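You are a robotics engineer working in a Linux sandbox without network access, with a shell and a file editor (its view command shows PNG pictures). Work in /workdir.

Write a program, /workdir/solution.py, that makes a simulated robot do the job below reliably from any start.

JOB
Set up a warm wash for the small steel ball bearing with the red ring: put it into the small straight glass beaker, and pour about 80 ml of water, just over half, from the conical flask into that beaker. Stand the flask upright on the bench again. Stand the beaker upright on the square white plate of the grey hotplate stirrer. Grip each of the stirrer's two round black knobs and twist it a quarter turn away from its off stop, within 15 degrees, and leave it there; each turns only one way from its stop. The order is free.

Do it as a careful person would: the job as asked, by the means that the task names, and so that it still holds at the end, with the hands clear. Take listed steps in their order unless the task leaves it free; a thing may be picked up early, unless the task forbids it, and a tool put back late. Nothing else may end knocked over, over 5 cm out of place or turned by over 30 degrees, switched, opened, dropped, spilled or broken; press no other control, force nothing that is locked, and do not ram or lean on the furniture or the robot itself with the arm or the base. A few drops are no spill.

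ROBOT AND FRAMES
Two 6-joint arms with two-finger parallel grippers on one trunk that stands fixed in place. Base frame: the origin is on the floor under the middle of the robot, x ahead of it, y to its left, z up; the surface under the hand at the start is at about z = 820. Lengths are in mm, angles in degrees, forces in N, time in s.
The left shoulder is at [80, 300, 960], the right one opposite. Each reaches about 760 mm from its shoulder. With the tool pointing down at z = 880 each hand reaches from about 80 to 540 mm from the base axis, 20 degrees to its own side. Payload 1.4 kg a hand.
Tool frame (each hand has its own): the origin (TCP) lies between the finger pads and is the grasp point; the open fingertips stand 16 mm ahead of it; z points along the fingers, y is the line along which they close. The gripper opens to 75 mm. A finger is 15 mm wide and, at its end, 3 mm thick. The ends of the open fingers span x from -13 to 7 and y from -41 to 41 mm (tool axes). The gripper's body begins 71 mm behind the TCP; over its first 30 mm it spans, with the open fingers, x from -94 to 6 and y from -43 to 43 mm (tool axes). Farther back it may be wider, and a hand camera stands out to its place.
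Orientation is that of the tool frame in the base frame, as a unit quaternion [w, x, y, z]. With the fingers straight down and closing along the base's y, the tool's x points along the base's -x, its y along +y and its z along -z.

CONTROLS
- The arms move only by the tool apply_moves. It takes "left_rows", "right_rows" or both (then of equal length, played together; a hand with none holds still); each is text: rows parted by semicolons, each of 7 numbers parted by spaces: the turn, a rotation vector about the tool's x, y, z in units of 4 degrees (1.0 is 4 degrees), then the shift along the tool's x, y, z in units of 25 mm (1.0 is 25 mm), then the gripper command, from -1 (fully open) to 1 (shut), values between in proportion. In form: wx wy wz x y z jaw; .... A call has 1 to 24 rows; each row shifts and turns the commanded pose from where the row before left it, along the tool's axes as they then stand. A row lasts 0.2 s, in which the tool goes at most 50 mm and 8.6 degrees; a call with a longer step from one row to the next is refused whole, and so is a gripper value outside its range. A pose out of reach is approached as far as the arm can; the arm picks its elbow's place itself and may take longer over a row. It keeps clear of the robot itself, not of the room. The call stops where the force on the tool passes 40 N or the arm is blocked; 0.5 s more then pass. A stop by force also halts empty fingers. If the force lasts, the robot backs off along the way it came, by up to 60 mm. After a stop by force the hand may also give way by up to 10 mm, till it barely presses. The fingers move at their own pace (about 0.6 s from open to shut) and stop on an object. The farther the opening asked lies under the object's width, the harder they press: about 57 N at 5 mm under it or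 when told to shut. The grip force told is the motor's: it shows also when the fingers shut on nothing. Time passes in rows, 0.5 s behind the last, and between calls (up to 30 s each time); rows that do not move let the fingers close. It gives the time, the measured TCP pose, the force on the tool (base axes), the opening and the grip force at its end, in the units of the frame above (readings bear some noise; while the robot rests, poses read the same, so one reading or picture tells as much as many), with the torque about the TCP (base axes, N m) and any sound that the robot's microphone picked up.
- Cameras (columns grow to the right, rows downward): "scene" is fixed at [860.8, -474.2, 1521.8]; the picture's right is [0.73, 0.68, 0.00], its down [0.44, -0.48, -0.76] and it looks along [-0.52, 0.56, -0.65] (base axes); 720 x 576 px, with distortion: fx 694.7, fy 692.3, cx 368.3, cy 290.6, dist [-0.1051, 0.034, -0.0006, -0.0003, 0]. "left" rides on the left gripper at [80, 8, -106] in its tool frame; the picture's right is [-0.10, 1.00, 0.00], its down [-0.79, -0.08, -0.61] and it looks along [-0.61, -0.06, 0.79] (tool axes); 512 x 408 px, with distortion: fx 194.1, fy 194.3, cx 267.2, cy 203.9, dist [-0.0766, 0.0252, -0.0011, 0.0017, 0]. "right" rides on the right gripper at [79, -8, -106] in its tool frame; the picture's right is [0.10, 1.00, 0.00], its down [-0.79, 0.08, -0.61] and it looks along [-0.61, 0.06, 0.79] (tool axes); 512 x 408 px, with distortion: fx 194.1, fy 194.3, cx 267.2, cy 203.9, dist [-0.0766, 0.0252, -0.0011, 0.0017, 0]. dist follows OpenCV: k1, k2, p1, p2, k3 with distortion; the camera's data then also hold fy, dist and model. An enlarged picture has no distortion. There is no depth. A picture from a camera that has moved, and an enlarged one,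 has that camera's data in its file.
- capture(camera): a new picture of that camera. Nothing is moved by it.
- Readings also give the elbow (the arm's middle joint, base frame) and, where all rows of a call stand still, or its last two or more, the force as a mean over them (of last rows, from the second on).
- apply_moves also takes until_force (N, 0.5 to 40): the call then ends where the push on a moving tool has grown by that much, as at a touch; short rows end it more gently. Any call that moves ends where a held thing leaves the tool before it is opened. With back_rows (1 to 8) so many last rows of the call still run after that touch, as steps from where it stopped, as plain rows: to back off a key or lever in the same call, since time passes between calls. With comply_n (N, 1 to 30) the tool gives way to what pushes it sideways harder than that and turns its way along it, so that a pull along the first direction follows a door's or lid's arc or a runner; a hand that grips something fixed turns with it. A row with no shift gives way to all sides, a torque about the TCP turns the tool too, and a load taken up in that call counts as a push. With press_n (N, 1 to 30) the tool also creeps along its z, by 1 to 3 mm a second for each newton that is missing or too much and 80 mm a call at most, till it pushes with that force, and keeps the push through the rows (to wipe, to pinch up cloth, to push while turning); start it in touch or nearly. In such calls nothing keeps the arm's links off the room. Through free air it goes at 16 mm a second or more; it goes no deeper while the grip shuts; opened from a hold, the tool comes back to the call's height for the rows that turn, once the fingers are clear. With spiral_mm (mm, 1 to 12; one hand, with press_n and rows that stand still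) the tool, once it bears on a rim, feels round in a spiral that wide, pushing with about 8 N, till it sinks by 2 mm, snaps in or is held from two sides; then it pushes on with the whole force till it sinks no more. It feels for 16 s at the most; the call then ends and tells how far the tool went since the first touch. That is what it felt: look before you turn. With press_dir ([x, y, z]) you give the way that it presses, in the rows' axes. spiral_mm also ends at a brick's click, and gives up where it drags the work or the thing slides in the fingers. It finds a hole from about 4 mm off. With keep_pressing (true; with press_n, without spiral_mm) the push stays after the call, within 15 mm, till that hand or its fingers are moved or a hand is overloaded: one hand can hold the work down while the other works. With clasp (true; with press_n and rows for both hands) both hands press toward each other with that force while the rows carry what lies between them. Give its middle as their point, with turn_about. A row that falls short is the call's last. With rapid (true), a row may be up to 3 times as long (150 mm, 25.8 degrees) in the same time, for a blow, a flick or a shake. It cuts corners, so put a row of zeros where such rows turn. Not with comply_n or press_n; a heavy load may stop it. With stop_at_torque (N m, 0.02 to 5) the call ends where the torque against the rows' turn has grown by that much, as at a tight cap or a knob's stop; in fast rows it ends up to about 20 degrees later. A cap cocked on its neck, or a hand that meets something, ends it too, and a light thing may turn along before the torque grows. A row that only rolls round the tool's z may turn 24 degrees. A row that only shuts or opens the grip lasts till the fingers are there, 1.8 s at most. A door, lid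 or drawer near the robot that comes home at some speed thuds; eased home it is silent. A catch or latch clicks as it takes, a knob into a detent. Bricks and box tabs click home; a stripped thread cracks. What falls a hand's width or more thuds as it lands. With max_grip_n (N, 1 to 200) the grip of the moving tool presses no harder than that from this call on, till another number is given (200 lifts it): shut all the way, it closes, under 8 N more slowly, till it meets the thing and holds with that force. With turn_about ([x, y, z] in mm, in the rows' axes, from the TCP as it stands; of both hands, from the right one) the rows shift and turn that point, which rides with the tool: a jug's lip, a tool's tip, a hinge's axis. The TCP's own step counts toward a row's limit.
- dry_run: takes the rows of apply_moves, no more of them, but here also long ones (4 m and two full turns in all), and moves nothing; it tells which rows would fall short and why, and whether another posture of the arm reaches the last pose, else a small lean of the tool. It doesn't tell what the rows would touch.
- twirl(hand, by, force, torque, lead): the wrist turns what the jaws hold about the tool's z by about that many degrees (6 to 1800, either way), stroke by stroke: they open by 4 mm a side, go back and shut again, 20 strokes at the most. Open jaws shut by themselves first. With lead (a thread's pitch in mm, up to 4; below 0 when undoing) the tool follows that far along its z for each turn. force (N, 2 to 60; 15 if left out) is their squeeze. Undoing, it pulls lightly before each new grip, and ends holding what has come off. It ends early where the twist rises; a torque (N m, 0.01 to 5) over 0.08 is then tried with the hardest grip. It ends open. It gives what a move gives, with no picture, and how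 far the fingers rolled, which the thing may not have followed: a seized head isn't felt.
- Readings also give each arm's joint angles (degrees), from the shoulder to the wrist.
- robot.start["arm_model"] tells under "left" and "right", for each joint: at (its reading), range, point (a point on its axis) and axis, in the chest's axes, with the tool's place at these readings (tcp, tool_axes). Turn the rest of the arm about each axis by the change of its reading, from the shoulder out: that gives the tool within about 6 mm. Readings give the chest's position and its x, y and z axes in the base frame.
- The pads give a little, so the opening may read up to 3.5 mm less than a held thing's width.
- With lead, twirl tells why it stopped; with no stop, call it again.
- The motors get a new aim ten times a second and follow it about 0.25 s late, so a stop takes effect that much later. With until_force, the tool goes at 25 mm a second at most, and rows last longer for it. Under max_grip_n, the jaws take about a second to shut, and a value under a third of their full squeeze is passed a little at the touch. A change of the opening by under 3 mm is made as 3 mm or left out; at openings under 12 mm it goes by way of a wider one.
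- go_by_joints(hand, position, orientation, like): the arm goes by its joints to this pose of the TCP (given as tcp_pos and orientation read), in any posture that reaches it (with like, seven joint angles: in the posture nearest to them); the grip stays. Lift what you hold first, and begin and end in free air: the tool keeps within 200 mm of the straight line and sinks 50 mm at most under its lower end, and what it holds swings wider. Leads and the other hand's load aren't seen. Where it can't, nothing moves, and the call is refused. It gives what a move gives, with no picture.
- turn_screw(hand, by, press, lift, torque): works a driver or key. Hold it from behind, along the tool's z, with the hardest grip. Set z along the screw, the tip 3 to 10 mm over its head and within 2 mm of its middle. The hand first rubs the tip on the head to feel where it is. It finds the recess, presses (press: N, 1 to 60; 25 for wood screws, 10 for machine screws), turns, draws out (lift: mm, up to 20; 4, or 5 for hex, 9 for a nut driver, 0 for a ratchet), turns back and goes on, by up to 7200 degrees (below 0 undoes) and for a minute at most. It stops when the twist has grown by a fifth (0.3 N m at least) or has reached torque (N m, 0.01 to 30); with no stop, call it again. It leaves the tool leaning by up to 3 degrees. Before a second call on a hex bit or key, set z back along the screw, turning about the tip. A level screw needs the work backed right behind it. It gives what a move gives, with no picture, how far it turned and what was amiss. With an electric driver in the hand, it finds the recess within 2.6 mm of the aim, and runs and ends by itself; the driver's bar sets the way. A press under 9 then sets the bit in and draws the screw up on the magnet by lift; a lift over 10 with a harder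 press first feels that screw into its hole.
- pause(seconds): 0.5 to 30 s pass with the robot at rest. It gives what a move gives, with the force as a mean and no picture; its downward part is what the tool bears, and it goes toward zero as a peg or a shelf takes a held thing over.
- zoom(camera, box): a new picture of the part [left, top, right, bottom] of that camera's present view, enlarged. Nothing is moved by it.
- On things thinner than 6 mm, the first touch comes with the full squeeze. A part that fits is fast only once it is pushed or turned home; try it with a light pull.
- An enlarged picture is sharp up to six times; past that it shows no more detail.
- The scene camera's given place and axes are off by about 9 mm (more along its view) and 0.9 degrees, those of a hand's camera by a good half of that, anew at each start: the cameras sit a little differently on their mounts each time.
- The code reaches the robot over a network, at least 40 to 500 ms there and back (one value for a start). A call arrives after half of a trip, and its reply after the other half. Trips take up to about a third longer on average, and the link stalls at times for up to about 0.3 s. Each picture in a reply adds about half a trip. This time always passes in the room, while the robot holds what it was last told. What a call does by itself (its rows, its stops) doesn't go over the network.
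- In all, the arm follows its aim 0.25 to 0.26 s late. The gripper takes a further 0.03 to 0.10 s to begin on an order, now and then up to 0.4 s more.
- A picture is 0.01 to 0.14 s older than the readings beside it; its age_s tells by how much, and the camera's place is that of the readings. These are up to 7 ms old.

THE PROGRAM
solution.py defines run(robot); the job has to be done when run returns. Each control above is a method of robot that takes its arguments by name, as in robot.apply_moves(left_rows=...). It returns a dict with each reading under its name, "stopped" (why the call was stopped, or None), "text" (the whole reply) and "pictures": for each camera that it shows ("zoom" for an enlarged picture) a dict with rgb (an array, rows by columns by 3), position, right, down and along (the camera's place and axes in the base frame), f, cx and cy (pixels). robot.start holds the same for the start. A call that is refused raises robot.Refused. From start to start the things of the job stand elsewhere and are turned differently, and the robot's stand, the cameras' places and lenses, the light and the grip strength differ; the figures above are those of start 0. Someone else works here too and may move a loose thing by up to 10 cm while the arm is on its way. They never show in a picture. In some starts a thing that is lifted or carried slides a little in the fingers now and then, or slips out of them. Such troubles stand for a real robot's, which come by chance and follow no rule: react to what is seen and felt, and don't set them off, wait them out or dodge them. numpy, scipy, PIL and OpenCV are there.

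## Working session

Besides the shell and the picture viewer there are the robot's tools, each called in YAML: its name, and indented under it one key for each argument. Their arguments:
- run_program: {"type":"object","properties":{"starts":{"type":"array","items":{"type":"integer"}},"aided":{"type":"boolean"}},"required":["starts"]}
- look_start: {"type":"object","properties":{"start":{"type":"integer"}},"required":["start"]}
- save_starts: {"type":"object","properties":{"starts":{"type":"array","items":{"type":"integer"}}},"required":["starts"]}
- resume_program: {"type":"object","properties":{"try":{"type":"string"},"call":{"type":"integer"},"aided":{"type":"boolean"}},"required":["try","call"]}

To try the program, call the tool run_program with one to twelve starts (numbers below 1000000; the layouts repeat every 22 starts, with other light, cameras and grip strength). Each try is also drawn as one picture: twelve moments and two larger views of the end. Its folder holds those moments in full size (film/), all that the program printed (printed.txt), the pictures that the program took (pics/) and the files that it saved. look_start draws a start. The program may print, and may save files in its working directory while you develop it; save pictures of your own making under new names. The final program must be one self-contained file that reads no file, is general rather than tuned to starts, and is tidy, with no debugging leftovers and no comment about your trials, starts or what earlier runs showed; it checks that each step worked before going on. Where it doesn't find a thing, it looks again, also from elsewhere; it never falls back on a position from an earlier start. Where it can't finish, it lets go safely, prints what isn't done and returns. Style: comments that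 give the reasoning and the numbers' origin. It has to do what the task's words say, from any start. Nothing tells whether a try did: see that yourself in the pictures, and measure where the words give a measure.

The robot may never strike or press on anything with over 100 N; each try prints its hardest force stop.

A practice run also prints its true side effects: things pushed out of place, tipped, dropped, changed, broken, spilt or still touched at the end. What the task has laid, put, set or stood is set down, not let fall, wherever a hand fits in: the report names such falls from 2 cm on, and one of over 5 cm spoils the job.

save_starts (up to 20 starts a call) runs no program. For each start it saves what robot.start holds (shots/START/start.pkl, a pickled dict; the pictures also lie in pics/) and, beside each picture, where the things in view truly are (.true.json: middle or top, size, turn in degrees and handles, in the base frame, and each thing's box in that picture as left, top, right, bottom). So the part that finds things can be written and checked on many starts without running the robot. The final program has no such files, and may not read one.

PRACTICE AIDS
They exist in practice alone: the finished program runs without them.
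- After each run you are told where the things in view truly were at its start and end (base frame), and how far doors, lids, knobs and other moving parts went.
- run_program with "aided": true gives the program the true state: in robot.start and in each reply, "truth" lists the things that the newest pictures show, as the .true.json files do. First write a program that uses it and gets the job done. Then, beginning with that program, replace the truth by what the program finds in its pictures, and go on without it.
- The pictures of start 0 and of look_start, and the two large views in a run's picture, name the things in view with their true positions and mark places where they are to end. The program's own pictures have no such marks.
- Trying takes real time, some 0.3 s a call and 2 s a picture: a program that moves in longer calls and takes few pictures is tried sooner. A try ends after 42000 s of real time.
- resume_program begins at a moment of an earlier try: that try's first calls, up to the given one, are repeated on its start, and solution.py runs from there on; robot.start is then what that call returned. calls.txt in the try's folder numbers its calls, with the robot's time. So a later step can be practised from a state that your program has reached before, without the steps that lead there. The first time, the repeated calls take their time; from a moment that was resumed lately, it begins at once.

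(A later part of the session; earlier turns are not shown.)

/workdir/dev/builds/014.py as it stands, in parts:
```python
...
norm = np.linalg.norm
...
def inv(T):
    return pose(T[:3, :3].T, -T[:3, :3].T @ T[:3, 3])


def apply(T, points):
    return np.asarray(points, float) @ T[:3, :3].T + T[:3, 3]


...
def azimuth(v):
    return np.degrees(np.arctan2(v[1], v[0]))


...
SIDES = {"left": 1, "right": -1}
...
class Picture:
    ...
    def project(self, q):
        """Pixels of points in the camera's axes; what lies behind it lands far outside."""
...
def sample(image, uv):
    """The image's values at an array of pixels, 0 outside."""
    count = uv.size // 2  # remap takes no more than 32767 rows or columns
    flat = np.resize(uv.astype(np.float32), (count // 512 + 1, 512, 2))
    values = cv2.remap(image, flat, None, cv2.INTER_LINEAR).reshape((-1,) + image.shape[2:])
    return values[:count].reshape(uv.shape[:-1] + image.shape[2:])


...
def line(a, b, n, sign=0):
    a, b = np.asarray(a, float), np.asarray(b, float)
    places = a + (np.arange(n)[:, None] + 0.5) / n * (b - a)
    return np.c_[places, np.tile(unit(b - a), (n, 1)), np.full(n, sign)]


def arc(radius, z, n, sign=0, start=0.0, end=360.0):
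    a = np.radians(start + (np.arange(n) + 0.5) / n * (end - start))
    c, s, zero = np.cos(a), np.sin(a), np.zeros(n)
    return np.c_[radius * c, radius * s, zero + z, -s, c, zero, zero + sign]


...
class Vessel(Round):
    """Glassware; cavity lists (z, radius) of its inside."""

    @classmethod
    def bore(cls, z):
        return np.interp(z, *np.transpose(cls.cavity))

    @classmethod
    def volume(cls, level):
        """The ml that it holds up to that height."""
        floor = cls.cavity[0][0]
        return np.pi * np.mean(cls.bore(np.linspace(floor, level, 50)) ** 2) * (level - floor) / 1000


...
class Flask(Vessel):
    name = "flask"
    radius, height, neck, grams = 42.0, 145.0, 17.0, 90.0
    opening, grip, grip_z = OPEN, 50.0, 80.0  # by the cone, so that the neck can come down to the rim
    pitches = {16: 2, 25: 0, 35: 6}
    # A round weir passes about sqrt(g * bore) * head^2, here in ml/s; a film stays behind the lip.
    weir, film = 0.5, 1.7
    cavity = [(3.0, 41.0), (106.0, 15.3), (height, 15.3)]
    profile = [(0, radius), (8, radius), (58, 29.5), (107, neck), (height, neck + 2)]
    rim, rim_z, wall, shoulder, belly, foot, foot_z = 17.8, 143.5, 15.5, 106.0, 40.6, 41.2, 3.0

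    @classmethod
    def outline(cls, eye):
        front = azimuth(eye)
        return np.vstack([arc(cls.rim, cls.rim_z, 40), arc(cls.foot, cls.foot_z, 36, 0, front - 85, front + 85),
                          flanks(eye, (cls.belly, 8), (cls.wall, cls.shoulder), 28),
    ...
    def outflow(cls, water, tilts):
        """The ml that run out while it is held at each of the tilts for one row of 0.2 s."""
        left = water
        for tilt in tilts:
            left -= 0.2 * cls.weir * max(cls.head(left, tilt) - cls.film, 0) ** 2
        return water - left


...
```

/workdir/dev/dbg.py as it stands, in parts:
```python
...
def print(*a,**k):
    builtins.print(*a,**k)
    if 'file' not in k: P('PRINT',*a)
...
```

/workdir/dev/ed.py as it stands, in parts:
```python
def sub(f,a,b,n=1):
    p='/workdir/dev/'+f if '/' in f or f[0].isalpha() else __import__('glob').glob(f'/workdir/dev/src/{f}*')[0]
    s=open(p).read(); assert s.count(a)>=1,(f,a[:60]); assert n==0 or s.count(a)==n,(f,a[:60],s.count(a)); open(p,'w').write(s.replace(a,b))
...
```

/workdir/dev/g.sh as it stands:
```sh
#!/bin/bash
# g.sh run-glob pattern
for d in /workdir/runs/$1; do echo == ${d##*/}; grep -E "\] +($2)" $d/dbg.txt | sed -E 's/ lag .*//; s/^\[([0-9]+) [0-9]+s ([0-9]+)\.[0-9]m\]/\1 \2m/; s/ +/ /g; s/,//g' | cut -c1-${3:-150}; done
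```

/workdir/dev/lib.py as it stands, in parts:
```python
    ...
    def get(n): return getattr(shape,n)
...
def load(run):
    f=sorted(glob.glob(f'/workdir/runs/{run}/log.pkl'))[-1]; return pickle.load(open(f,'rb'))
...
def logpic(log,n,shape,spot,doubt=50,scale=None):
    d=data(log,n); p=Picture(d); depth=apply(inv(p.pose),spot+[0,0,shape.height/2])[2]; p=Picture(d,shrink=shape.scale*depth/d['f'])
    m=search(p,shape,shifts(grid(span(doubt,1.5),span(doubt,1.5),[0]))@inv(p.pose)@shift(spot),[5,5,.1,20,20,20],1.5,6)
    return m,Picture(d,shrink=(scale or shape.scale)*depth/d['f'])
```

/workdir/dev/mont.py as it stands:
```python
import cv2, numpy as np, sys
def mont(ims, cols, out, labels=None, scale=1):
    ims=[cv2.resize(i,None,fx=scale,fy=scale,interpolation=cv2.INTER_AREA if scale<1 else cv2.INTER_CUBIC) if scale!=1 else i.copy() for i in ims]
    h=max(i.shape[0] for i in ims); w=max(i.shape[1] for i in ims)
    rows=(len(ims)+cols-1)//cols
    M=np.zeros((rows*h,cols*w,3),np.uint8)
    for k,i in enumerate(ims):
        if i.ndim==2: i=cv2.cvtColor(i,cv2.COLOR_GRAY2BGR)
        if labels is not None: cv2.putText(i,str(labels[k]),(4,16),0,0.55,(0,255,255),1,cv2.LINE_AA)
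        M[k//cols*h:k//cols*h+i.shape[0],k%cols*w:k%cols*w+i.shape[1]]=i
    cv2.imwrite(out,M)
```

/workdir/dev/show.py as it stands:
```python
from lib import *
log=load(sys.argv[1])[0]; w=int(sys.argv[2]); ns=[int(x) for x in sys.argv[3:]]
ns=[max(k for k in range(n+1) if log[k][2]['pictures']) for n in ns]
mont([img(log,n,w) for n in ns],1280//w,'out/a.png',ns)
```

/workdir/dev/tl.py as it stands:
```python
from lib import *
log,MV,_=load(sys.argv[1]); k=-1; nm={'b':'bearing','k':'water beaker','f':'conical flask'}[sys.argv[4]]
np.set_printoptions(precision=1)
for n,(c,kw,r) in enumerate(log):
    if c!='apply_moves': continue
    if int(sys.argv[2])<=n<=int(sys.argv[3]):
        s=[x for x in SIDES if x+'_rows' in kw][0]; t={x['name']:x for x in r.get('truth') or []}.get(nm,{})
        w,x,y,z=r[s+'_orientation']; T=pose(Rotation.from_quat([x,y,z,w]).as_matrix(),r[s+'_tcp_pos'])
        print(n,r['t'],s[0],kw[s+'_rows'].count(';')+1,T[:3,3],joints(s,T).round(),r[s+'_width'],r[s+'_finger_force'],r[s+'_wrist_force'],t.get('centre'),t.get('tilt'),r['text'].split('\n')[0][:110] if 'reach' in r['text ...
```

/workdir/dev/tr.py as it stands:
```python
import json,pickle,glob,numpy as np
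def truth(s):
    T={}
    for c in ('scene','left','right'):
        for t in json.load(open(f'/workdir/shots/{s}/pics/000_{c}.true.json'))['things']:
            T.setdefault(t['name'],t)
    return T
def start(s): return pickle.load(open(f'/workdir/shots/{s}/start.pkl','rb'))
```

```bash
cd /workdir/dev && ./g.sh '014_start[0137]*' 'load|ext|tilted 24|let go|STOPPED|POURED|stroke|line' 170
```

```text
== 014_start0
42 1m line flask [(150 0.51) (106 0.09)]
61 2m load flask 0.52 [-0.5 0.8 1.0 -1.3 -1.1 1.3] 0.52 [-0.4 1.6 1.0 -1.4 -1.1 1.5] mid [ 458. -217. 915.] 0.5 <458 -215 914 t1>
65 3m stroke 80.0 77.0 93.0
67 3m load flask 0.61 [0.2 -0.0 -0.4 -0.0 0.5 3.4] 0.61 [0.2 -0.4 -0.4 0.1 0.4 3.7] mid [396. 51. 923.] 49.6 <395 54 921 t49>
68 3m ext left 0.66 [394. 57. 919.] 48.9
70 9m tilted 24 [407. 51. 940.] 75.4 <408 54 937 t75> <487 34 867 t0>
74 10m load flask 0.48 [0.0 -0.1 -0.1 -0.0 -0.1 0.0] 0.48 [0.1 1.0 -0.1 -0.1 0.0 1.1] mid [ 455. -314. 912.] 1.0 <457 -311 912 t1>
77 10m let go flask <463 -315 893 t0> 
86 10m line beaker [(75 0.59) (63 0.12)]
89 10m line flask [(63 0.09) (75 0.09)]
89 10m POURED True 75.0 of 150.0 tilt err -0.8333333333333334
119 12m let go bearing <486 30 903 t1> <487 34 867 t0>
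150 14m load beaker 0.59 [0.4 0.4 -0.8 0.2 3.2 -0.5] 0.59 [0.5 -5.6 -0.8 1.2 -0.4 -2.6] mid [711. -67. 993.] 0.2 <708 -62 991 t1>
155 15m let go beaker <709 -62 968 t0> 
== 014_start1
41 1m line flask [(150 0.55) (204 0.03)]
58 2m load flask 0.56 [0.1 -0.1 -0.3 0.1 -0.3 1.9] 0.57 [0.1 -0.9 -0.4 0.0 -0.2 2.3] mid [ 498. -286. 917.] 0.4 <500 -285 916 t1>
63 3m stroke 80.0 77.0 93.0
65 3m load flask 0.63 [0.2 -0.4 -0.5 -0.4 0.7 2.6] 0.66 [0.3 -2.9 -0.9 -0.4 0.4 4.5] mid [360. 111. 917.] 49.6 <357 113 913 t49>
66 3m ext scene 0.78 [356. 111. 909.] 48.8
67 3m ext left 0.69 [356. 114. 911.] 49.5
69 9m tilted 24 [370. 112. 933.] 75.3 <368 113 928 t75> <457 105 867 t0>
73 10m load flask 0.56 [0.1 -0.4 -0.4 0.3 -0.5 2.2] 0.58 [-0.3 -5.1 1.0 0.1 1.2 6.3] mid [ 496. -306. 915.] 0.6 <499 -304 914 t0>
77 10m let go flask <501 -306 893 t0> 
86 11m line beaker [(76 0.44) (61 0.17)]
89 11m line flask [(70 0.12) (11 -0.07)]
89 11m POURED True 76.0 of 150.0 tilt err -0.6666666666666666
118 12m let go bearing <454 106 909 t0> <457 105 867 t0>
149 15m load beaker 0.67 [-0.2 -0.7 0.4 1.6 0.3 -2.4] 0.68 [-0.1 -0.5 0.3 1.6 0.2 -2.6] mid [710. -67. 993.] 0.2 <705 -64 992 t1>
154 16m let go beaker <708 -66 968 t0> 
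== 014_start14
42 2m line flask [(150 0.46) (162 0.08)]
61 2m load flask 0.58 [-0.1 -0.6 0.2 1.3 1.1 -2.2] 0.59 [-0.1 -1.5 0.2 1.6 1.2 -1.9] mid [ 488. -367. 912.] 0.7 <483 -367 911 t1>
65 3m stroke 80.0 77.0 93.0
67 3m load flask 0.74 [0.2 -0.7 -0.4 0.8 3.0 -2.3] 0.75 [0.2 -0.3 -0.5 0.7 3.0 -2.6] mid [457. 193. 942.] 49.7 <453 192 938 t48>
68 3m ext scene 0.72 [448. 192. 930.] 49.2
69 3m ext left 0.62 [455. 194. 935.] 49.5
72 10m tilted 24 [469. 190. 960.] 75.1 <467 188 957 t74> <542 146 867 t0>
76 11m load flask 0.56 [0.0 -0.6 -0.1 2.1 1.4 -3.7] 0.52 [0.2 -2.6 -0.5 2.5 1.2 -2.8] mid [ 484. -367. 913.] 0.7 <480 -365 914 t0>
80 11m let go flask <485 -366 893 t0> 
89 11m line beaker [(71 0.55) (59 0.16)]
92 11m line flask [(74 0.22) (11 -0.03)]
92 11m POURED True 71.0 of 150.0 tilt err -1.5
112 12m load flask 0.54 [-0.1 -0.4 0.3 2.4 1.1 -2.7] 0.54 [0.1 -3.0 -0.2 3.2 0.3 1.8] mid [ 485. -365. 913.] 0.5 <483 -364 912 t1>
116 13m stroke 9.0 85.5 92.5
118 13m load flask CHANGED 0.55 [0.2 1.3 -0.4 -0.2 2.4 5.0] 0.75 [0.6 -2.1 -1.3 9.5 2.7 2.0] mid [448. 197. 939.] 47.7 <446 194 934 t48>
119 13m ext scene 0.64 [453. 200. 942.] 48.3
120 13m ext left 0.65 [446. 196. 932.] 48.6
124 18m tilted 24 [468. 190. 961.] 83.8 <469 187 956 t85> <542 146 867 t0>
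129 20m load flask 0.66 [-0.6 0.8 1.2 0.6 -1.5 -3.5] 0.66 [-0.6 2.0 1.2 0.2 -1.5 -3.4] mid [ 485. -363. 914.] 0.7 <481 -363 916 t3>
134 20m let go flask <485 -366 894 t2> 
143 20m line beaker [(89 0.5) (77 0.14)]
146 20m line flask [(54 0.23) (66 0.23)]
146 20m POURED True 89.0 of 150.0 tilt err 0.0
177 22m let go bearing <539 143 910 t0> <542 146 867 t0>
205 24m STOPPED stopped in row 7 (right hand): the held thing left the tool; the commanded pose is now the measured one
232 26m load beaker 0.7 [0.1 -0.1 -0.2 -1.3 3.1 0.3] 0.69 [0.0 -0.4 -0.1 -1.3 3.0 0.4] mid [742. -72. 993.] 0.2 <744 -67 995 t0>
237 27m let go beaker <745 -67 968 t1> 
== 014_start16
41 1m line flask [(149 0.52) (161 0.02)]
57 2m load flask 0.58 [0.0 -0.8 -0.1 -0.9 -0.8 -2.1] 0.58 [-0.1 -2.2 0.2 -1.0 0.1 -0.2] mid [ 412. -275. 910.] 0.9 <407 -275 907 t1>
63 3m stroke 80.0 77.0 93.0
65 3m load flask 0.67 [0.4 -1.1 -0.9 0.7 0.5 -1.4] 0.67 [0.4 -1.0 -0.9 0.7 0.6 -1.8] mid [383. 333. 921.] 50.0 <383 331 922 t49>
66 3m ext scene 0.7 [385. 334. 926.] 48.9
68 9m tilted 24 [390. 326. 940.] 75.0 <391 322 941 t74> <434 247 867 t0>
73 11m load flask CHANGED 0.44 [0.3 -1.0 -0.7 -3.2 -1.7 0.7] 0.66 [0.3 -1.1 -0.7 12.3 -1.0 -1.0] mid [ 410. -309. 907.] 1.1 <408 -311 903 t2>
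76 11m let go flask <412 -322 893 t0> 
85 11m line beaker [(71 0.41) (59 0.09)]
88 11m line flask [(73 0.07) (85 0.07)]
88 11m POURED True 71.0 of 149.0 tilt err -1.5
107 12m load flask 0.7 [0.1 -0.8 -0.5 2.3 -0.7 -1.3] 0.74 [0.1 -0.6 -0.3 3.7 -0.4 -2.5] mid [ 413. -323. 916.] 0.2 <410 -323 916 t0>
111 13m stroke 9.0 85.5 92.75
113 13m load flask 0.66 [-0.1 -0.9 0.3 2.1 0.2 -1.8] 0.65 [-0.2 -2.8 0.7 3.1 -0.4 -2.8] mid [505. 181. 917.] 49.5 <504 175 912 t50>
114 13m ext scene 0.69 [507. 175. 913.] 50.4
115 13m ext left 0.6 [497. 181. 915.] 50.7
118 17m tilted 24 [497. 190. 931.] 83.6 <496 185 927 t83> <434 247 867 t0>
122 19m load flask CHANGED 0.56 [-0.3 -0.2 1.2 0.9 -1.1 -0.4] 0.73 [-0.2 -1.0 0.6 6.1 -0.8 -3.2] mid [ 410. -321. 910.] 1.1 <410 -321 913 t1>
126 20m let go flask <415 -324 893 t0> 
135 20m line beaker [(90 0.42) (40 0.08)]
138 20m line flask [(55 0.08) (67 0.08)]
138 20m POURED True 90.0 of 149.0 tilt err 0.16666666666666674
169 21m let go bearing <435 250 905 t0> <434 247 867 t0>
202 24m load beaker CHANGED 0.48 [-0.4 -1.4 0.9 -1.4 -2.3 -1.5] 0.61 [-0.3 -0.5 0.6 -5.2 -1.4 0.8] mid [712. -62. 994.] 0.4 <708 -61 992 t0>
207 25m let go beaker <710 -63 968 t0> 
== 014_start17
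41 2m line flask [(149 0.57) (201 0.07)]
57 2m load flask 0.62 [0.1 -0.5 -0.5 -2.0 -0.0 -0.2] 0.63 [0.2 -1.1 -0.7 -2.0 -0.1 0.3] mid [ 437. -168. 912.] 0.7 <434 -167 910 t1>
61 3m stroke 80.0 77.0 93.0
63 3m load flask 0.73 [0.3 -1.3 -0.9 -0.6 0.4 -1.4] 0.74 [0.2 -1.3 -0.9 -0.7 0.4 -1.5] mid [443. 267. 913.] 50.0 <442 266 913 t49>
64 3m ext scene 0.76 [441. 267. 906.] 50.5
67 10m tilted 24 [449. 258. 933.] 75.4 <449 255 933 t75> <483 177 867 t0>
71 11m load flask 0.63 [0.1 -0.8 -0.5 -1.8 0.3 -1.5] 0.64 [0.1 -1.1 -0.5 -1.8 0.3 -1.3] mid [ 437. -268. 917.] 0.5 <432 -269 914 t1>
75 11m let go flask <434 -272 893 t0> 
84 12m line beaker [(74 0.47) (62 0.22)]
87 12m line flask [(68 0.09) (80 0.09)]
87 12m POURED True 74.0 of 149.0 tilt err -1.0
118 13m let go bearing <484 176 908 t1> <483 177 867 t0>
149 16m load beaker 0.69 [-0.1 -0.3 0.4 0.8 0.2 -1.3] 0.69 [-0.1 -0.3 0.4 0.8 0.2 -1.3] mid [744. -23. 995.] 0.2 <735 -24 987 t1>
152 16m let go beaker <741 -23 968 t0> 
== 014_start3
42 1m line flask [(151 0.47) (105 0.11)]
58 2m load flask 0.44 [0.4 -0.3 -1.4 0.6 -0.6 -0.1] 0.49 [0.2 -0.2 -0.8 -0.1 -0.4 7.1] mid [ 437. -201. 911.] 0.5 <432 -196 909 t1>
59 3m STOPPED stopped in row 8 (left hand): the held thing left the tool; the commanded pose is now the measured one
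61 3m load flask CHANGED 0.19 [0.5 1.6 -1.9 0.6 3.3 4.4] 0.46 [-0.1 -6.2 0.2 27.5 -2.2 18.3] mid [ 452. -220. 914.] 10.3 <439 -205 893 t1>
66 3m let go flask <433 -196 896 t6> 
94 5m load flask 0.44 [0.3 0.1 -1.0 0.2 -0.3 2.3] 0.52 [0.2 -2.8 -0.7 0.9 0.6 8.2] mid [ 432. -193. 912.] 0.8 <426 -190 909 t1>
97 5m stroke 80.0 76.0 92.75
99 5m load flask 0.68 [-0.1 -0.8 0.3 -1.4 0.2 -0.1] 0.68 [-0.1 -1.0 0.2 -1.3 0.4 0.6] mid [502. 95. 915.] 49.9 <499 95 917 t50>
100 5m ext scene 0.78 [502. 95. 922.] 50.5
101 5m ext right 0.66 [493. 86. 919.] 50.3
103 11m tilted 24 [513. 99. 932.] 74.1 <512 102 933 t74> <580 148 867 t0>
107 11m load flask 0.58 [0.3 -1.3 -1.0 -1.7 1.5 -0.2] 0.59 [0.5 -8.8 -1.2 -1.8 1.1 -6.5] mid [ 432. -274. 919.] 0.5 <426 -272 916 t1>
110 12m let go flask <427 -274 893 t0> 
119 12m line beaker [(72 0.56) (60 0.17)]
122 12m line flask [(71 0.13) (11 -0.06)]
122 12m POURED True 72.0 of 151.0 tilt err -1.3333333333333333
140 13m load flask 0.55 [0.3 -1.3 -1.2 -0.7 1.8 -5.3] 0.62 [0.5 -5.8 -1.4 -1.3 1.2 -10.7] mid [ 432. -282. 912.] 0.7 <424 -273 909 t1>
144 14m stroke 8.0 85.33333333333333 92.08333333333333
146 14m load flask 0.62 [0.0 0.8 -0.2 -0.1 -0.5 -1.0] 0.65 [-0.0 -2.4 0.1 -1.1 -0.2 -8.2] mid [501. 95. 914.] 49.7 <493 99 921 t49>
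147 14m ext scene 0.64 [489. 101. 915.] 49.7
148 14m ext right 0.62 [493. 97. 920.] 48.3
150 18m tilted 24 [511. 101. 935.] 83.9 <508 108 940 t84> <580 148 867 t0>
155 19m load flask 0.61 [0.3 -1.8 -1.1 -0.7 0.9 -6.9] 0.6 [0.3 -1.2 -1.0 -0.7 0.8 -7.3] mid [ 432. -282. 919.] 0.5 <422 -275 918 t0>
158 19m let go flask <422 -276 893 t0> 
167 20m line beaker [(81 0.58) (69 0.14)]
170 20m line flask [(62 0.13) (11 -0.03)]
170 20m POURED True 81.0 of 151.0 tilt err -1.1666666666666665
203 21m let go bearing <575 147 904 t1> <580 148 867 t0>
237 23m load beaker 0.75 [-0.0 -0.8 0.2 0.6 0.3 1.6] 0.76 [-0.1 -1.9 0.4 0.8 0.2 1.6] mid [704. -10. 991.] 0.7 <701 -8 987 t1>
242 24m let go beaker <704 -13 968 t1> 
== 014_start7
42 1m line flask [(150 0.67) (105 0.07)]
60 2m load flask 0.56 [0.3 -1.0 -1.1 0.4 0.5 -0.2] 0.56 [0.3 -1.1 -1.1 0.4 0.6 -0.2] mid [ 489. -193. 916.] 0.7 <492 -191 915 t1>
63 2m stroke 80.0 77.0 93.0
65 3m load flask 0.67 [-0.1 -2.2 0.3 2.7 -0.2 1.0] 0.68 [-0.2 0.0 0.8 3.2 -0.7 4.5] mid [494. 138. 913.] 49.4 <493 136 905 t50>
66 3m ext scene 0.57 [496. 132. 905.] 49.7
67 3m ext left 0.57 [489. 140. 908.] 50.2
69 9m tilted 24 [489. 147. 931.] 75.1 <486 147 925 t76> <424 212 867 t0>
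73 10m load flask CHANGED 0.38 [0.2 0.0 -0.8 3.7 -0.3 3.3] 0.48 [0.2 -2.8 -0.5 6.8 0.2 3.6] mid [ 488. -312. 906.] 1.6 <490 -308 907 t1>
77 10m let go flask <495 -312 894 t2> 
86 10m line beaker [(79 0.48) (38 0.09)]
89 10m line flask [(63 0.1) (11 -0.04)]
89 10m POURED True 79.0 of 150.0 tilt err -0.16666666666666666
118 12m let go bearing <424 213 908 t0> <424 212 867 t0>
147 15m load beaker 0.55 [-0.2 -0.4 0.4 1.5 -1.1 -0.6] 0.59 [-0.2 -3.1 0.6 1.6 -0.4 -1.5] mid [704. -71. 989.] 1.2 <717 -72 979 t2>
150 15m let go beaker <718 -72 970 t5> 
```

```bash
cd /workdir/dev && python3 tl.py 014_start3 55 68 f; cat > t22.py <<'E'
from lib import *
for d in sorted(glob.glob('/workdir/runs/'+sys.argv[1])):
  log=pickle.load(open(d+'/log.pkl','rb'))[0]; print('\n'+d[-11:],end='')
  held=False
  for n,(c,kw,r) in enumerate(log):
        if c!='apply_moves': continue
        side=[s for s in SIDES if s+'_rows' in kw][0]; jaw=float(kw[side+'_rows'].split()[-1])
        if jaw>.9:
            w=r[side+'_width']
            if not held: print(f'\n  {n} F{r[side+"_finger_force"]:.0f}',w,end=' '); 
            elif abs(w-lw)>.15: print(f'{n}:{w}',end=' ')
            lw=w
        held=jaw>.9
E
python3 t22.py '01[34]_*' | grep -v -E '^  [0-9]+ F[0-9]+ (3[0-9]|40)\.[0-9] ([0-9]+:3[0-9.]+ )?$' | tr '\n' ' ' | sed 's/ \/*01/\n01/g'; python3 show.py 014_start3 420 58 61 63
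```

```text
55 62.7 l 10 [ 435.3 -200.2  899.6] [-53.  47. -34. -17.   2.  -1.] 75.0 0.0 [-3.7, 5.0, 1.2] [436.0, -196.0, 892.0] 0 
56 64.2 l 1 [ 436.4 -199.6  899.8] [-53.  47. -34. -17.   2.  -1.] 50.2 57.4 [-2.2, 2.8, 1.3] [434.0, -197.0, 892.0] 0 
57 66.3 l 7 [ 434.1 -198.5  918.2] [-53.  50. -31. -17.   1.  -1.] 50.2 57.0 [-0.3, 0.6, -6.0] [432.0, -196.0, 909.0] 1 
59 69.9 l 24 [ 409.7 -121.1  949.3] [-53.  66. -39. -12.  11.  -3.] 36.7 56.7 [-0.3, 0.6, 0.1] [407.0, -123.0, 893.0] 0 t: 69.9
60 72.3 l 9 [ 441.6 -204.7  950.7] [-53.  51. -28. -13.   2.  -1.] 36.7 56.8 [-4.9, 4.9, 0.4] [439.0, -205.0, 893.0] 1 
62 74.9 l 8 [ 437.  -198.2  955.8] [-53.  53. -21. -20.   1.  -0.] 36.7 56.8 [-1.9, 2.0, -4.0] [429.0, -194.0, 897.0] 8 
63 76.1 l 3 [ 437.2 -197.9  955.1] [-53.  53. -21. -20.   1.  -0.] 36.7 57.1 [-0.7, 0.2, -0.6] [429.0, -193.0, 897.0] 8 
64 77.2 l 3 [ 437.6 -197.6  954.8] [-53.  53. -21. -20.   1.  -1.] 36.7 57.4 [1.0, -1.0, 1.5] [430.0, -193.0, 897.0] 8 
65 79.7 l 9 [ 437.2 -198.1  953.8] [-53.  53. -22. -20.   1.  -1.] 36.7 57.3 [-0.2, 0.4, 3.4] [430.0, -194.0, 897.0] 7 
66 82.0 l 9 [ 438.8 -199.5  951.8] [-53.  52. -23. -19.   1.  -1.] 36.7 57.4 [-0.4, 1.3, 6.1] [433.0, -196.0, 896.0] 6 
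67 83.0 l 1 [ 428.5 -186.1  906.6] [-53.  51. -26. -26.   1.  -1.] 74.8 0.1 [-0.1, 0.8, 3.1] [429.0, -190.0, 892.0] 0 
68 85.4 l 9 [ 390.7 -135.1  913.1] [-53.  63. -32. -27.   1.  -1.] 74.8 0.1 [3.4, -4.8, -1.4] [429.0, -190.0, 892.0] 0 

013_start0   69 F57 41.0    119 F57 67.7    153 F57 50.0 
013_start13   98 F57 69.5 
013_start2   100 F58 70.8 103:70.2 
013_start3   102 F57 69.7 105:69.3 
013_start5   96 F55 68.0 98:0.0    121 F55 68.0    151 F55 50.4 
013_start6   101 F58 69.2 104:68.5 
014_start0   59 F57 49.3    110 F56 41.0    146 F57 69.8 
014_start1   56 F60 50.0 60:49.7    145 F59 69.9 
014_start14   59 F58 46.9 80:46.6    110 F59 47.1 114:43.3    204 F59 69.1 205:0.0    228 F59 68.2 
014_start16   55 F58 50.0 71:46.2 72:43.0    105 F58 47.9 118:46.5    198 F58 70.0 
014_start17   55 F60 49.8 68:49.6    145 F60 70.2 
014_start3   56 F57 50.2 59:36.7    92 F57 50.6 103:50.4    138 F57 49.9 142:49.7    233 F57 70.0 
014_start5   58 F55 51.1 71:48.6    110 F55 47.9 113:47.5 131:44.6    202 F55 68.0 
014_start7   58 F58 49.6 62:48.4 71:46.8    111 F58 40.9 117:40.6    143 F58 69.8  
```

View /workdir/dev/out/a.png

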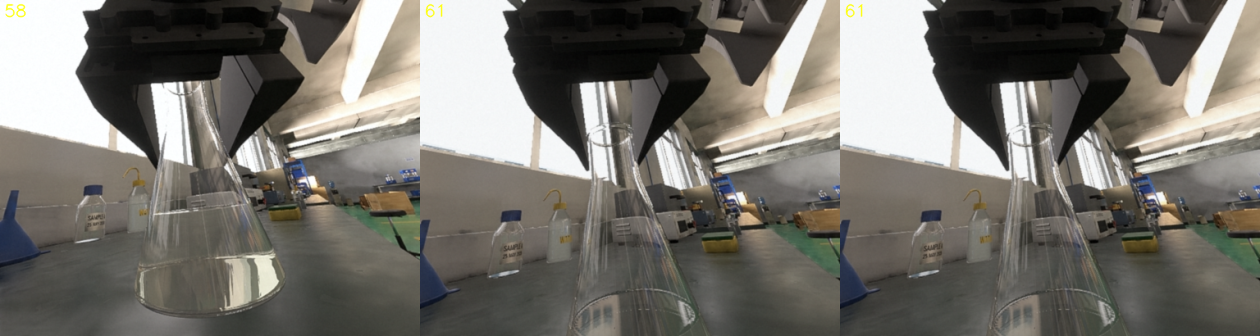

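```bash
cd /workdir/dev && cat > t23.py <<'E'
from lib import *
for d in sorted(glob.glob('/workdir/runs/'+sys.argv[1])):
  if not os.path.exists(d+'/log.pkl'): continue
  L=pickle.load(open(d+'/log.pkl','rb')); log=L[0] if isinstance(L,tuple) else L; last={}; out=[]
  for n,(c,kw,r) in enumerate(log):
    for t in r.get('truth') or []:
        p=np.array(t.get('centre') or t.get('top') or [0,0,0.])
        if t['name'] in last and norm(p-last[t['name']][0])>6:
            dist=min(norm(p-r[s+'_tcp_pos']) for s in SIDES)
            if dist>60 and last[t['name']][1]>60: out.append((n,t['name'],last[t['name']][0].round().tolist(),p.round().tolist()))
        last[t['name']]=(p,min(norm(p-r[s+'_tcp_pos']) for s in SIDES))
  print(d[-11:],out)
E
python3 t23.py '01[1-4]_*'; cat > t24.py <<'E'
from lib import *
from scipy.optimize import least_squares
# supply, before, brink, peak, true-reckoned, after
D=[(150,0,77,93,-.4,75),(150,0,77,93,-.3,76),(150,0,77,93,-1.1,71),(149,0,77,93,-1,71),(149,0,77,93,-.4,74),(151,0,76,92.75,-.1,72),(150,0,77,93,.9,79),
(150,71,85.5,92.5,1.2,89),(149,71,85.5,92.75,-.6,90),(151,72,85.33,92.08,.1,81),(150,50,83,94,-1.1,82)]
def f(p,use=1):
    Flask.weir,Flask.film=p[:2]
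    return np.array([Flask.outflow(s-b,np.interp(np.arange(25),[0,11,19,24],[k,pk,pk,k-2])+use*o)-(a-b) for s,b,k,pk,o,a in D])
for use in (1,0):
    r=least_squares(f,[.5,1.7],args=(use,),diff_step=1e-2); print(r.x,r.fun)
for p in ([.3,1.],[.25,.6],[.2,0]): print(p,f(p,0))
E
python3 t24.py; python3 tl.py 014_start14 202 207 k
```

```text
[0.35 1.15] [-0.99 -1.42 -0.92 -1.29 -0.93  2.96  2.21  1.75 -6.38  4.58  0.12]
[0.29 0.81] [-0.87 -1.87  3.13  2.2  -0.8   1.33 -4.87 -3.2  -4.03  4.26  4.48]
[0.3, 1.0] [-1.55 -2.55  2.45  1.52 -1.48  0.66 -5.55 -3.85 -4.68  3.63  3.77]
[0.25, 0.6] [-3.84 -4.84  0.16 -0.75 -3.75 -1.69 -7.84 -3.74 -4.58  3.8   2.91]
[0.2, 0] [ -6.51  -7.51  -2.51  -3.38  -6.38  -4.4  -10.51  -3.36  -4.21   4.24   2.13]
202 302.6 r 1 [504.2 119.  902.8] [ 44.  50. -36. -17.  -2.   4.] 75.0 0.0 [-0.3, 0.4, -1.3] [541.0, 144.0, 867.0] 0 
203 304.8 r 7 [530.9 143.7 905.2] [ 44.  44. -30. -17.  -2.   4.] 75.0 0.1 [-4.6, -3.7, 1.6] [541.0, 144.0, 867.0] 0 
204 306.5 r 1 [531.3 143.1 905.3] [ 44.  44. -30. -17.  -2.   4.] 69.1 59.1 [-4.5, -4.1, 0.5] [540.0, 146.0, 868.0] 0 
205 309.5 r 7 [537.7 149.2 960.1] [ 43.  47. -23. -12.  -2.   4.] 0.0 44.2 [0.1, -0.2, -0.9] [537.0, 143.0, 867.0] 0 t: 309.5
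206 310.9 r 1 [537.6 149.2 960.2] [ 43.  47. -23. -12.  -2.   4.] 74.8 0.0 [-0.1, 1.2, -0.9] [537.0, 143.0, 867.0] 0 
207 313.5 r 9 [492.2 107.1 952.1] [ 43.  59. -33. -13.  -2.   4.] 74.8 0.0 [2.9, 3.1, -0.8] [537.0, 143.0, 867.0] 0 Traceback (most recent call last):
  File "/workdir/dev/t23.py", line 11, in <module>
    last[t['name']]=(p,min(norm(p-r[s+'_tcp_pos']) for s in SIDES))
                       ~~~^^^^^^^^^^^^^^^^^^^^^^^^^^^^^^^^^^^^^^^^
  File "/workdir/dev/t23.py", line 11, in <genexpr>
    last[t['name']]=(p,min(norm(p-r[s+'_tcp_pos']) for s in SIDES))
                                  ~^^^^^^^^^^^^^^
KeyError: 'left_tcp_pos'
```

```bash
cd /workdir/dev && sed -i "s/    for t in r.get('truth') or \[\]:/    for t in ('left_tcp_pos' in r and r.get('truth')) or []:/" t23.py && python3 t23.py '01[1-4]_*'; cat ed.py t16.py sim.py sim2.py
```

```text
/011_start9 [(144, 'bearing', [479.0, 177.0, 830.0], [476.0, 175.0, 847.0]), (145, 'bearing', [476.0, 175.0, 847.0], [526.0, 130.0, 995.0]), (146, 'bearing', [526.0, 130.0, 995.0], [697.0, -13.0, 951.0]), (148, 'bearing', [697.0, -13.0, 951.0], [702.0, -16.0, 930.0])]
/012_start9 []
/013_start0 []
013_start13 [(99, 'bearing', [593.0, 64.0, 830.0], [589.0, 60.0, 843.0]), (100, 'bearing', [589.0, 60.0, 843.0], [571.0, -44.0, 957.0]), (101, 'bearing', [571.0, -44.0, 957.0], [704.0, -107.0, 946.0]), (104, 'bearing', [704.0, -107.0, 946.0], [703.0, -114.0, 931.0])]
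/013_start2 [(101, 'bearing', [363.0, 186.0, 830.0], [361.0, 184.0, 849.0]), (102, 'bearing', [361.0, 184.0, 849.0], [468.0, 121.0, 989.0]), (103, 'bearing', [468.0, 121.0, 989.0], [703.0, -8.0, 954.0]), (105, 'bearing', [703.0, -8.0, 954.0], [706.0, -11.0, 931.0])]
/013_start3 [(103, 'bearing', [576.0, 145.0, 830.0], [572.0, 145.0, 851.0]), (104, 'bearing', [572.0, 145.0, 851.0], [592.0, 118.0, 996.0]), (105, 'bearing', [592.0, 118.0, 996.0], [700.0, -13.0, 952.0]), (107, 'bearing', [700.0, -13.0, 952.0], [697.0, -11.0, 931.0])]
/013_start5 [(97, 'bearing', [409.0, 85.0, 830.0], [407.0, 84.0, 851.0]), (98, 'bearing', [407.0, 84.0, 851.0], [441.0, 82.0, 830.0]), (122, 'bearing', [441.0, 83.0, 830.0], [439.0, 80.0, 847.0]), (123, 'bearing', [439.0, 80.0, 847.0], [513.0, 54.0, 988.0]), (124, 'bearing', [513.0, 54.0, 988.0], [746.0, -22.0, 948.0]), (126, 'bearing', [746.0, -22.0, 948.0], [751.0, -24.0, 931.0]), (128, 'bearing', [753.0, -23.0, 931.0], [754.0, -22.0, 940.0]), (129, 'bearing', [754.0, -22.0, 940.0], [755.0, -22.0, 931.0])]
/013_start6 []
/014_start0 [(147, 'bearing', [486.0, 29.0, 830.0], [484.0, 28.0, 849.0]), (148, 'bearing', [484.0, 28.0, 849.0], [526.0, 8.0, 996.0]), (149, 'bearing', [526.0, 8.0, 996.0], [707.0, -63.0, 954.0]), (151, 'bearing', [707.0, -63.0, 954.0], [709.0, -62.0, 931.0])]
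/014_start1 [(146, 'bearing', [454.0, 106.0, 830.0], [452.0, 104.0, 852.0]), (147, 'bearing', [452.0, 104.0, 852.0], [542.0, 40.0, 953.0]), (148, 'bearing', [542.0, 40.0, 953.0], [702.0, -62.0, 955.0]), (150, 'bearing', [702.0, -62.0, 955.0], [706.0, -62.0, 930.0]), (152, 'bearing', [703.0, -64.0, 931.0], [705.0, -63.0, 937.0]), (153, 'bearing', [705.0, -63.0, 937.0], [705.0, -63.0, 930.0])]
014_start14 [(229, 'bearing', [534.0, 148.0, 830.0], [530.0, 145.0, 843.0]), (230, 'bearing', [530.0, 145.0, 843.0], [584.0, 88.0, 987.0]), (231, 'bearing', [584.0, 88.0, 987.0], [743.0, -65.0, 958.0]), (233, 'bearing', [743.0, -65.0, 958.0], [744.0, -64.0, 931.0]), (235, 'bearing', [745.0, -64.0, 930.0], [744.0, -65.0, 936.0])]
014_start16 []
014_start17 [(146, 'bearing', [483.0, 176.0, 830.0], [480.0, 174.0, 844.0]), (146, 'water beaker', [482.0, 178.0, 868.0], [479.0, 177.0, 882.0]), (147, 'bearing', [480.0, 174.0, 844.0], [545.0, 126.0, 990.0]), (147, 'water beaker', [479.0, 177.0, 882.0], [545.0, 129.0, 1028.0]), (148, 'bearing', [545.0, 126.0, 990.0], [734.0, -26.0, 949.0]), (148, 'water beaker', [545.0, 129.0, 1028.0], [735.0, -24.0, 987.0]), (150, 'bearing', [734.0, -26.0, 949.0], [737.0, -26.0, 931.0]), (150, 'water beaker', [735.0, -24.0, 987.0], [738.0, -24.0, 968.0])]
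/014_start3 [(234, 'bearing', [572.0, 147.0, 830.0], [569.0, 147.0, 852.0]), (235, 'bearing', [569.0, 147.0, 852.0], [588.0, 121.0, 995.0]), (236, 'bearing', [588.0, 121.0, 995.0], [694.0, -9.0, 950.0]), (238, 'bearing', [694.0, -9.0, 950.0], [693.0, -11.0, 931.0]), (241, 'bearing', [694.0, -12.0, 936.0], [698.0, -14.0, 930.0])]
/014_start5 [(203, 'bearing', [407.0, 88.0, 830.0], [405.0, 84.0, 847.0]), (204, 'bearing', [405.0, 84.0, 847.0], [490.0, 53.0, 970.0]), (205, 'bearing', [490.0, 53.0, 970.0], [730.0, -18.0, 938.0]), (207, 'bearing', [730.0, -18.0, 938.0], [732.0, -17.0, 930.0]), (214, 'conical flask', [463.0, -260.0, 892.0], [454.0, -266.0, 892.0])]
/014_start7 []
def sub(f,a,b,n=1):
    p='/workdir/dev/'+f if '/' in f or f[0].isalpha() else __import__('glob').glob(f'/workdir/dev/src/{f}*')[0]
    s=open(p).read(); assert s.count(a)>=1,(f,a[:60]); assert n==0 or s.count(a)==n,(f,a[:60],s.count(a)); open(p,'w').write(s.replace(a,b))
def between(f,a,b,new):
    p='/workdir/dev/'+f if '/' in f or f[0].isalpha() else __import__('glob').glob(f'/workdir/dev/src/{f}*')[0]
    s=open(p).read(); i=s.index(a); j=s.index(b,i+1) if b else len(s); open(p,'w').write(s[:i]+new+s[j:])
exec(open('builds/012.py').read())
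from mont import mont
RESUME=('/workdir/runs/012_start9/log.pkl',200)
PICS={}; LOOK=[]
@after(Eyes,'zoom')
def _(s,r,*a): PICS[len(REC.log)-1]=r
@after(Eyes,'look')
def _(s,r,*a,**k): LOOK.append(r)
run(None)
W=LOOK[-1][1].pose; f=LOOK[-1][1].picture.f[0]
def pic(n,f):
    d=REC.unpack(REC.log[n][2])['pictures']['zoom']; p=Picture(d,shrink=f/d['f']); p.pose=PICS[n].pose; return p
def prof(p,T,v=Beaker,lo=4.1,hi=45):
    hs=np.arange(lo,hi,.25); front=azimuth(inv(T)[:3,3]); rings=np.vstack([arc(v.bore(z),z,40,0,front-70,front+70) for z in hs])
    uv,_,w=trace(p,rings,T); return hs,np.minimum((sample(p.edges(),uv)*w).sum(1),.8).reshape(-1,40).mean(1)
for n in (63,65,67,69,71,73,75,77,79,100):
    p=pic(n,f); hs,v=prof(p,inv(p.pose)@W)
    print(n,REC.log[n-1][2].get('t'),[(round(float(h[0]),1),round(float(np.interp(h[0],hs,v)),2)) for h in peaks(v,hs[:,None],2,3)],round(Beaker.volume(hs[v.argmax()]+1e-6),1))
ims=[]
for n,m in zip((99,100),LOOK[-1]):
    p=pic(n,1e9); T=m.T; fr=azimuth(inv(T)[:3,3])+(180 if n==100 else 0)
    zs=np.arange(100,-5,-.2); pts=np.array([arc(35,z,400,0,fr-80,fr+80)[:,:3] for z in zs]); im=sample(p.rgb[...,::-1].copy(),p.project(apply(T,pts)))
    for z in range(0,100,5): y=int((100-z)*5); cv2.line(im,(150,y),(160,y),(0,0,255)); cv2.putText(im,str(z),(162,y+4),0,.4,(0,0,255))
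    ims.append(im)
mont(ims,2,'out/a.png')
ims=[]
for n,m in zip((99,100,101),LOOK[-1]):
    p=pic(n,1e9); T=m.T; im=p.rgb[...,::-1].copy(); eye=inv(T)[:3,3]; print(n,np.degrees(np.arcsin(unit(eye)[2])),norm(eye),im.shape)
    im=np.clip((im.astype(float)-40)*1.6,0,255).astype(np.uint8)
    for u in trace(p,Beaker.outline(eye)[::2],T)[0]: cv2.circle(im,tuple(u.astype(int).tolist()),1,(0,0,255),-1)
    for u in trace(p,arc(33.4,26.7,24),T)[0]: cv2.circle(im,tuple(u.astype(int).tolist()),2,(0,255,255),-1)
    uv=trace(p,Beaker.outline(eye),T)[0]; a,b=np.maximum(uv.min(0).astype(int)-15,0),uv.max(0).astype(int)+15; im=im[a[1]:b[1],a[0]:b[0]]
    if n>99: im=im[::-1,::-1]
    ims.append(cv2.resize(im,(420,600)))
mont(ims,3,'out/a.png')
from lib import *
class Fake:
    Refused=ValueError
    def __init__(s):
        s.start=tr.start(0); s.T={}; s.w={k:75. for k in SIDES}; s.t=0; s.hook=None
        for k in SIDES:
            w,x,y,z=s.start[k+'_orientation']; s.T[k]=pose(Rotation.from_quat([x,y,z,w]).as_matrix(),s.start[k+'_tcp_pos'])
    def reply(s):
        r=dict(stopped=None,text='',t=s.t)
        for k in SIDES:
            q=Rotation.from_matrix(s.T[k][:3,:3]).as_quat(); r[k+'_orientation']=q[[3,0,1,2]]; r[k+'_tcp_pos']=s.T[k][:3,3]; r[k+'_width']=s.w[k]; r[k+'_wrist_force']=[0,0,0]
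        return r
    def pause(s,seconds): s.t+=seconds; return s.reply()
    def apply_moves(s,**kw):
        for k in SIDES:
            for row in kw.get(k+'_rows','').split(';'):
                if row:
                    v=np.array(row.split(),float); s.T[k]=s.T[k]@twist(v[:6]*[4,4,4,25,25,25]); s.w[k]=(1-v[6])*37.5; s.t+=.2
                    if s.hook: s.hook(k)
        s.t+=.7; return s.reply()
def layout(n):
    T=tr.truth(n); W={sh:tpose(T,sh) for sh in (Stirrer,Bearing,Beaker,Flask,Jug)}; W[Jug][0,3]+=14; return W
def mkjob(W):
    Arm.FRICTION=Arm.FRICTION*0; Arm.STIFFNESS=np.full(6,1e9)
    r=Fake(); job=Job(r)
    for a in job.arms.values(): a.move(pose(attitude(0,80),a.pose[:3,3]+115*UP),job.planner.home(a))
    for sh,T in W.items(): job.eyes.assume(sh,T[:3,3])
    return job
from sim import *
import time,io
class World(Fake):
    def __init__(s,W,rng,mover):
        super().__init__(); s.W=W; s.rng=rng; s.held={}; s.hook=s.step; s.mover=mover; s.knob=[0,0]; s.kh={}; s.gap={}; s.ev=[]; s.rows=0; s.n=0; s.marg=99
    def step(s,k):
        T=s.T[k]; W=s.W; s.n+=1
        if s.w[k]<1:
            if k not in s.held and k not in s.kh:
                for sh in (Bearing,Beaker,Flask):
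                    if norm((T-W[sh])[:2,3])<15 and abs(T[2,3]-W[sh][2,3]-getattr(sh,'grip_z',15))<30: s.held[k]=(sh,inv(T)@W[sh]); s.ev.append(f'{sh.name[:4]}:{k[0]}{round(-np.degrees(np.arcsin(T[2,2])))}')
                for i,kn in enumerate(Stirrer.knobs):
                    if norm((W[Stirrer]@kn-T)[:3,3])<45: s.kh[k]=i; s.knob[i]=90; s.ev.append(f'k{k[0]}')
            if k in s.held:
                sh,h=s.held[k]; old=W[sh]; W[sh]=T@h; s.w[k]=sh.grip
                if sh is Beaker and norm((old-W[Bearing])[:2,3])<20: W[Bearing]=W[sh].copy()
            if k in s.kh: s.w[k]=34
        else:
            s.kh.pop(k,0)
            if k in s.held:
                sh,h=s.held.pop(k); p=W[sh][:3,3].copy(); p[2]=920 if sh is Beaker and p[2]>900 else 820; W[sh]=shift(p)
        if s.mover and s.n>60 and norm((T-W[s.mover[0]])[:3,3])<s.mover[1]:
            sh=s.mover[0]; s.mover=None
            for _ in range(200):
                p=W[sh][:3,3]+s.rng.uniform(40,100)*heading(s.rng.uniform(0,360))
                if p[0]>W[Stirrer][0,3]-376+sh.radius and min(o.distance(apply(inv(W[o]),[p+8*UP]))[0] for o in W if o is not sh)>sh.radius+15: s.ev.append(f'MOVE {sh.name[:4]}{(p-W[sh][:3,3])[:2].round()}'); W[sh]=shift(p); break
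        if s.n>40:
            s.marg=min(s.marg,joint_margin(joints(k,T)))
            hb=hand_balls(s.w[k]); B=np.vstack([np.c_[apply(T,hb[:,:3]),hb[:,3]],arm_balls(links(k,joints(k,T))[1])])[2*len(FINGER_BALLS):]
            own=s.held.get(k,[None])[0]
            for sh in W:
                if sh is not own: s.gap[sh.name[:4]]=min(s.gap.get(sh.name[:4],99),(sh.distance(apply(inv(W[sh]),B[:,:3]))-B[:,3]).min())
def look(s,shape,near=None,cameras=None):
    near=s.spot(shape) if near is None else near; p=s.robot.W[shape][:3,3]
    if norm(p-near)<20: s.assume(shape,p); return [1]
    return []
Eyes.look=look
Eyes.sweep=lambda s,shape,pictures=None: bool(look(s,shape,s.robot.W[shape][:3,3]))
Eyes.sight_load=lambda s,arm:None
Eyes.sight_fingers=lambda s,side:True
Eyes.red_in_beaker=lambda s: norm((s.robot.W[Bearing]-s.robot.W[Beaker])[:2,3])<20
Eyes.pointer=lambda s,place,arm:(s.robot.knob[int(place[1,3]<s.robot.W[Stirrer][1,3])],place)
def sb(s):
    for sh,T in s.robot.W.items(): s.eyes.assume(sh,T[:3,3])
Job.survey_bench=sb
def gs(s): s.supply=150; return 150
Job.gauge_supply=gs; Job.gauge_poured=lambda s:True
_b=Job.bring_to_beaker
def b(s,arm,*a):
    r=_b(s,arm,*a)
    if len(r)==3: s.robot.ev.append(str(np.round(r).astype(int).tolist()).replace(' ',''))
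    return r
Job.bring_to_beaker=b
Arm.FRICTION=Arm.FRICTION*0; Arm.STIFFNESS=np.full(6,1e9)
def one(a):
    n,seed=a; rng=np.random.default_rng(seed*100+n); mover=([Bearing,Beaker,Flask][seed%3],rng.uniform(170,260)) if seed else None
    w=World(layout(n),rng,mover); t=time.process_time(); f=io.StringIO()
    with contextlib.redirect_stdout(f): run(w)
    txt=[l for l in dict.fromkeys(f.getvalue().split('\n')) if l and 'holds' not in l and 'is done' not in l and 'no longer' not in l]
    return f"{n}/{seed} t{w.t:.0f} cpu{time.process_time()-t:.0f} m{w.marg:.0f} {' '.join(w.ev)} { {k:round(v) for k,v in w.gap.items() if v<6} or ''} {' '.join(txt)}"
if __name__=='__main__':
    from multiprocessing import Pool
    ns=eval(sys.argv[1]); seeds=eval(sys.argv[2])
    with Pool(2) as p:
        for r in p.imap(one,[(n,s) for s in seeds for n in ns]): print(r,flush=True)
```

```bash
cd /workdir/dev && cat > t25.py <<'E'
from lib import *
log=load('014_start5')[0]; ims=[]
print([(n,log[n][1].get('camera')) for n in range(33,45) if log[n][0]=='zoom'])
for n in (41,241):
    t=[t for r in log[:n+1] for t in r[2].get('truth') or [] if t['name']=='conical flask'][-1]
    m,p=logpic(log,n,Flask,np.r_[t['centre'][:2],820],scale=20); T=m.T; fr=azimuth(inv(T)[:3,3]); print(m.score)
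    zs=np.arange(80,-3,-.125); pts=np.array([arc(np.interp(z,[3,8,106],[41.8,41.2,16.2]),z,560,0,fr-75,fr+75)[:,:3] for z in zs]); im=sample(p.rgb[...,::-1].copy(),p.project(apply(T,pts)))
    for z in range(0,80,5): y=int((80-z)*8); cv2.line(im,(250,y),(260,y),(0,0,255)); cv2.putText(im,f'{z}:{Flask.volume(z+1e-3):.0f}',(200,y+4),0,.4,(0,0,255))
    ims.append(im)
mont(ims,2,'out/a.png')
E
python3 t25.py
```

```text
[(33, 'scene'), (34, 'left'), (35, 'right'), (36, 'scene'), (37, 'left'), (38, 'right'), (39, 'scene'), (40, 'left'), (41, 'right'), (42, 'scene'), (43, 'left'), (44, 'right')]
0.689837856971832
0.7367900116189836
```

View /workdir/dev/out/a.png

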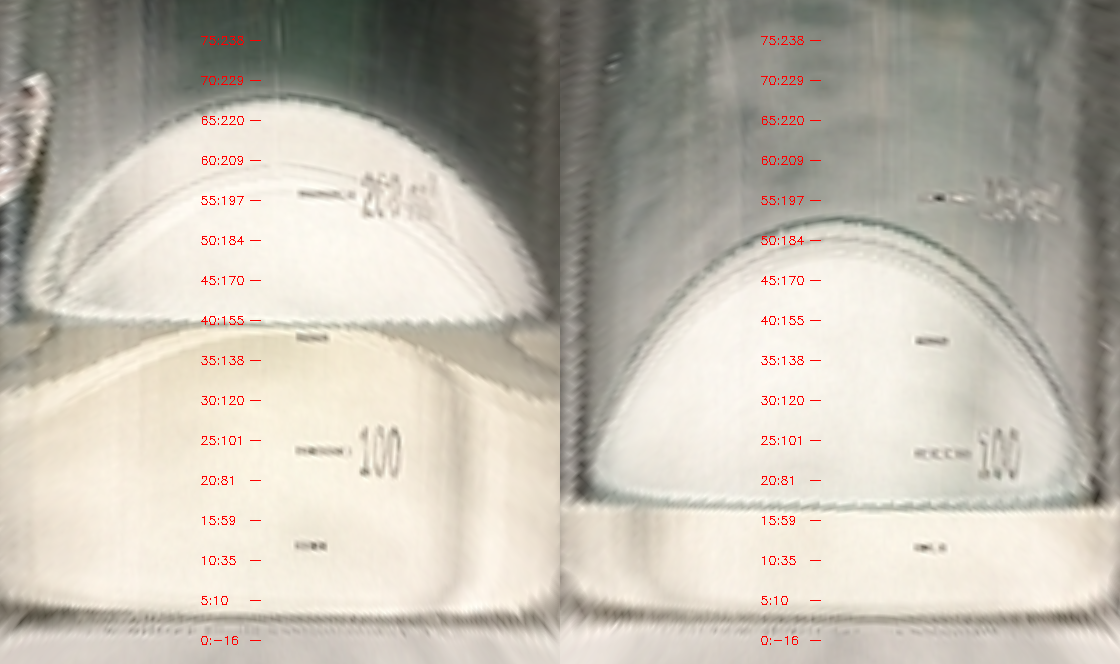

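```bash
cd /workdir/dev && cp -r src builds/src014 && python3 - <<'E'
from ed import *
sub('30','cavity = [(3.0, 41.0), (106.0, 15.3), (height, 15.3)]','cavity = [(1.5, 40.6), (106.0, 15.5), (height, 15.5)]')
sub('30','"""Glassware; cavity lists (z, radius) of its inside."""','"""Glassware; cavity lists (z, radius) of its inside, in keeping with its graduation."""')
sub('t24.py','Flask.outflow(s-b,','Flask.outflow(s+3-b,')
E
python3 t24.py
```

```text
[0.36 1.91] [-0.99 -1.41 -0.97 -1.34 -0.93  2.97  2.32  1.81 -6.42  4.54  0.11]
[0.31 1.56] [-0.87 -1.87  3.13  2.2  -0.8   1.31 -4.87 -3.21 -4.02  4.23  4.55]
[0.3, 1.0] [ 2.21  1.21  6.21  5.28  2.28  4.38 -1.79 -0.82 -1.63  6.55  7.38]
[0.25, 0.6] [-0.2  -1.2   3.8   2.89 -0.11  1.92 -4.2  -0.83 -1.66  6.6   6.4 ]
[0.2, 0] [-3.01 -4.01  0.99  0.11 -2.89 -0.95 -7.01 -0.59 -1.42  6.91  5.46]
```

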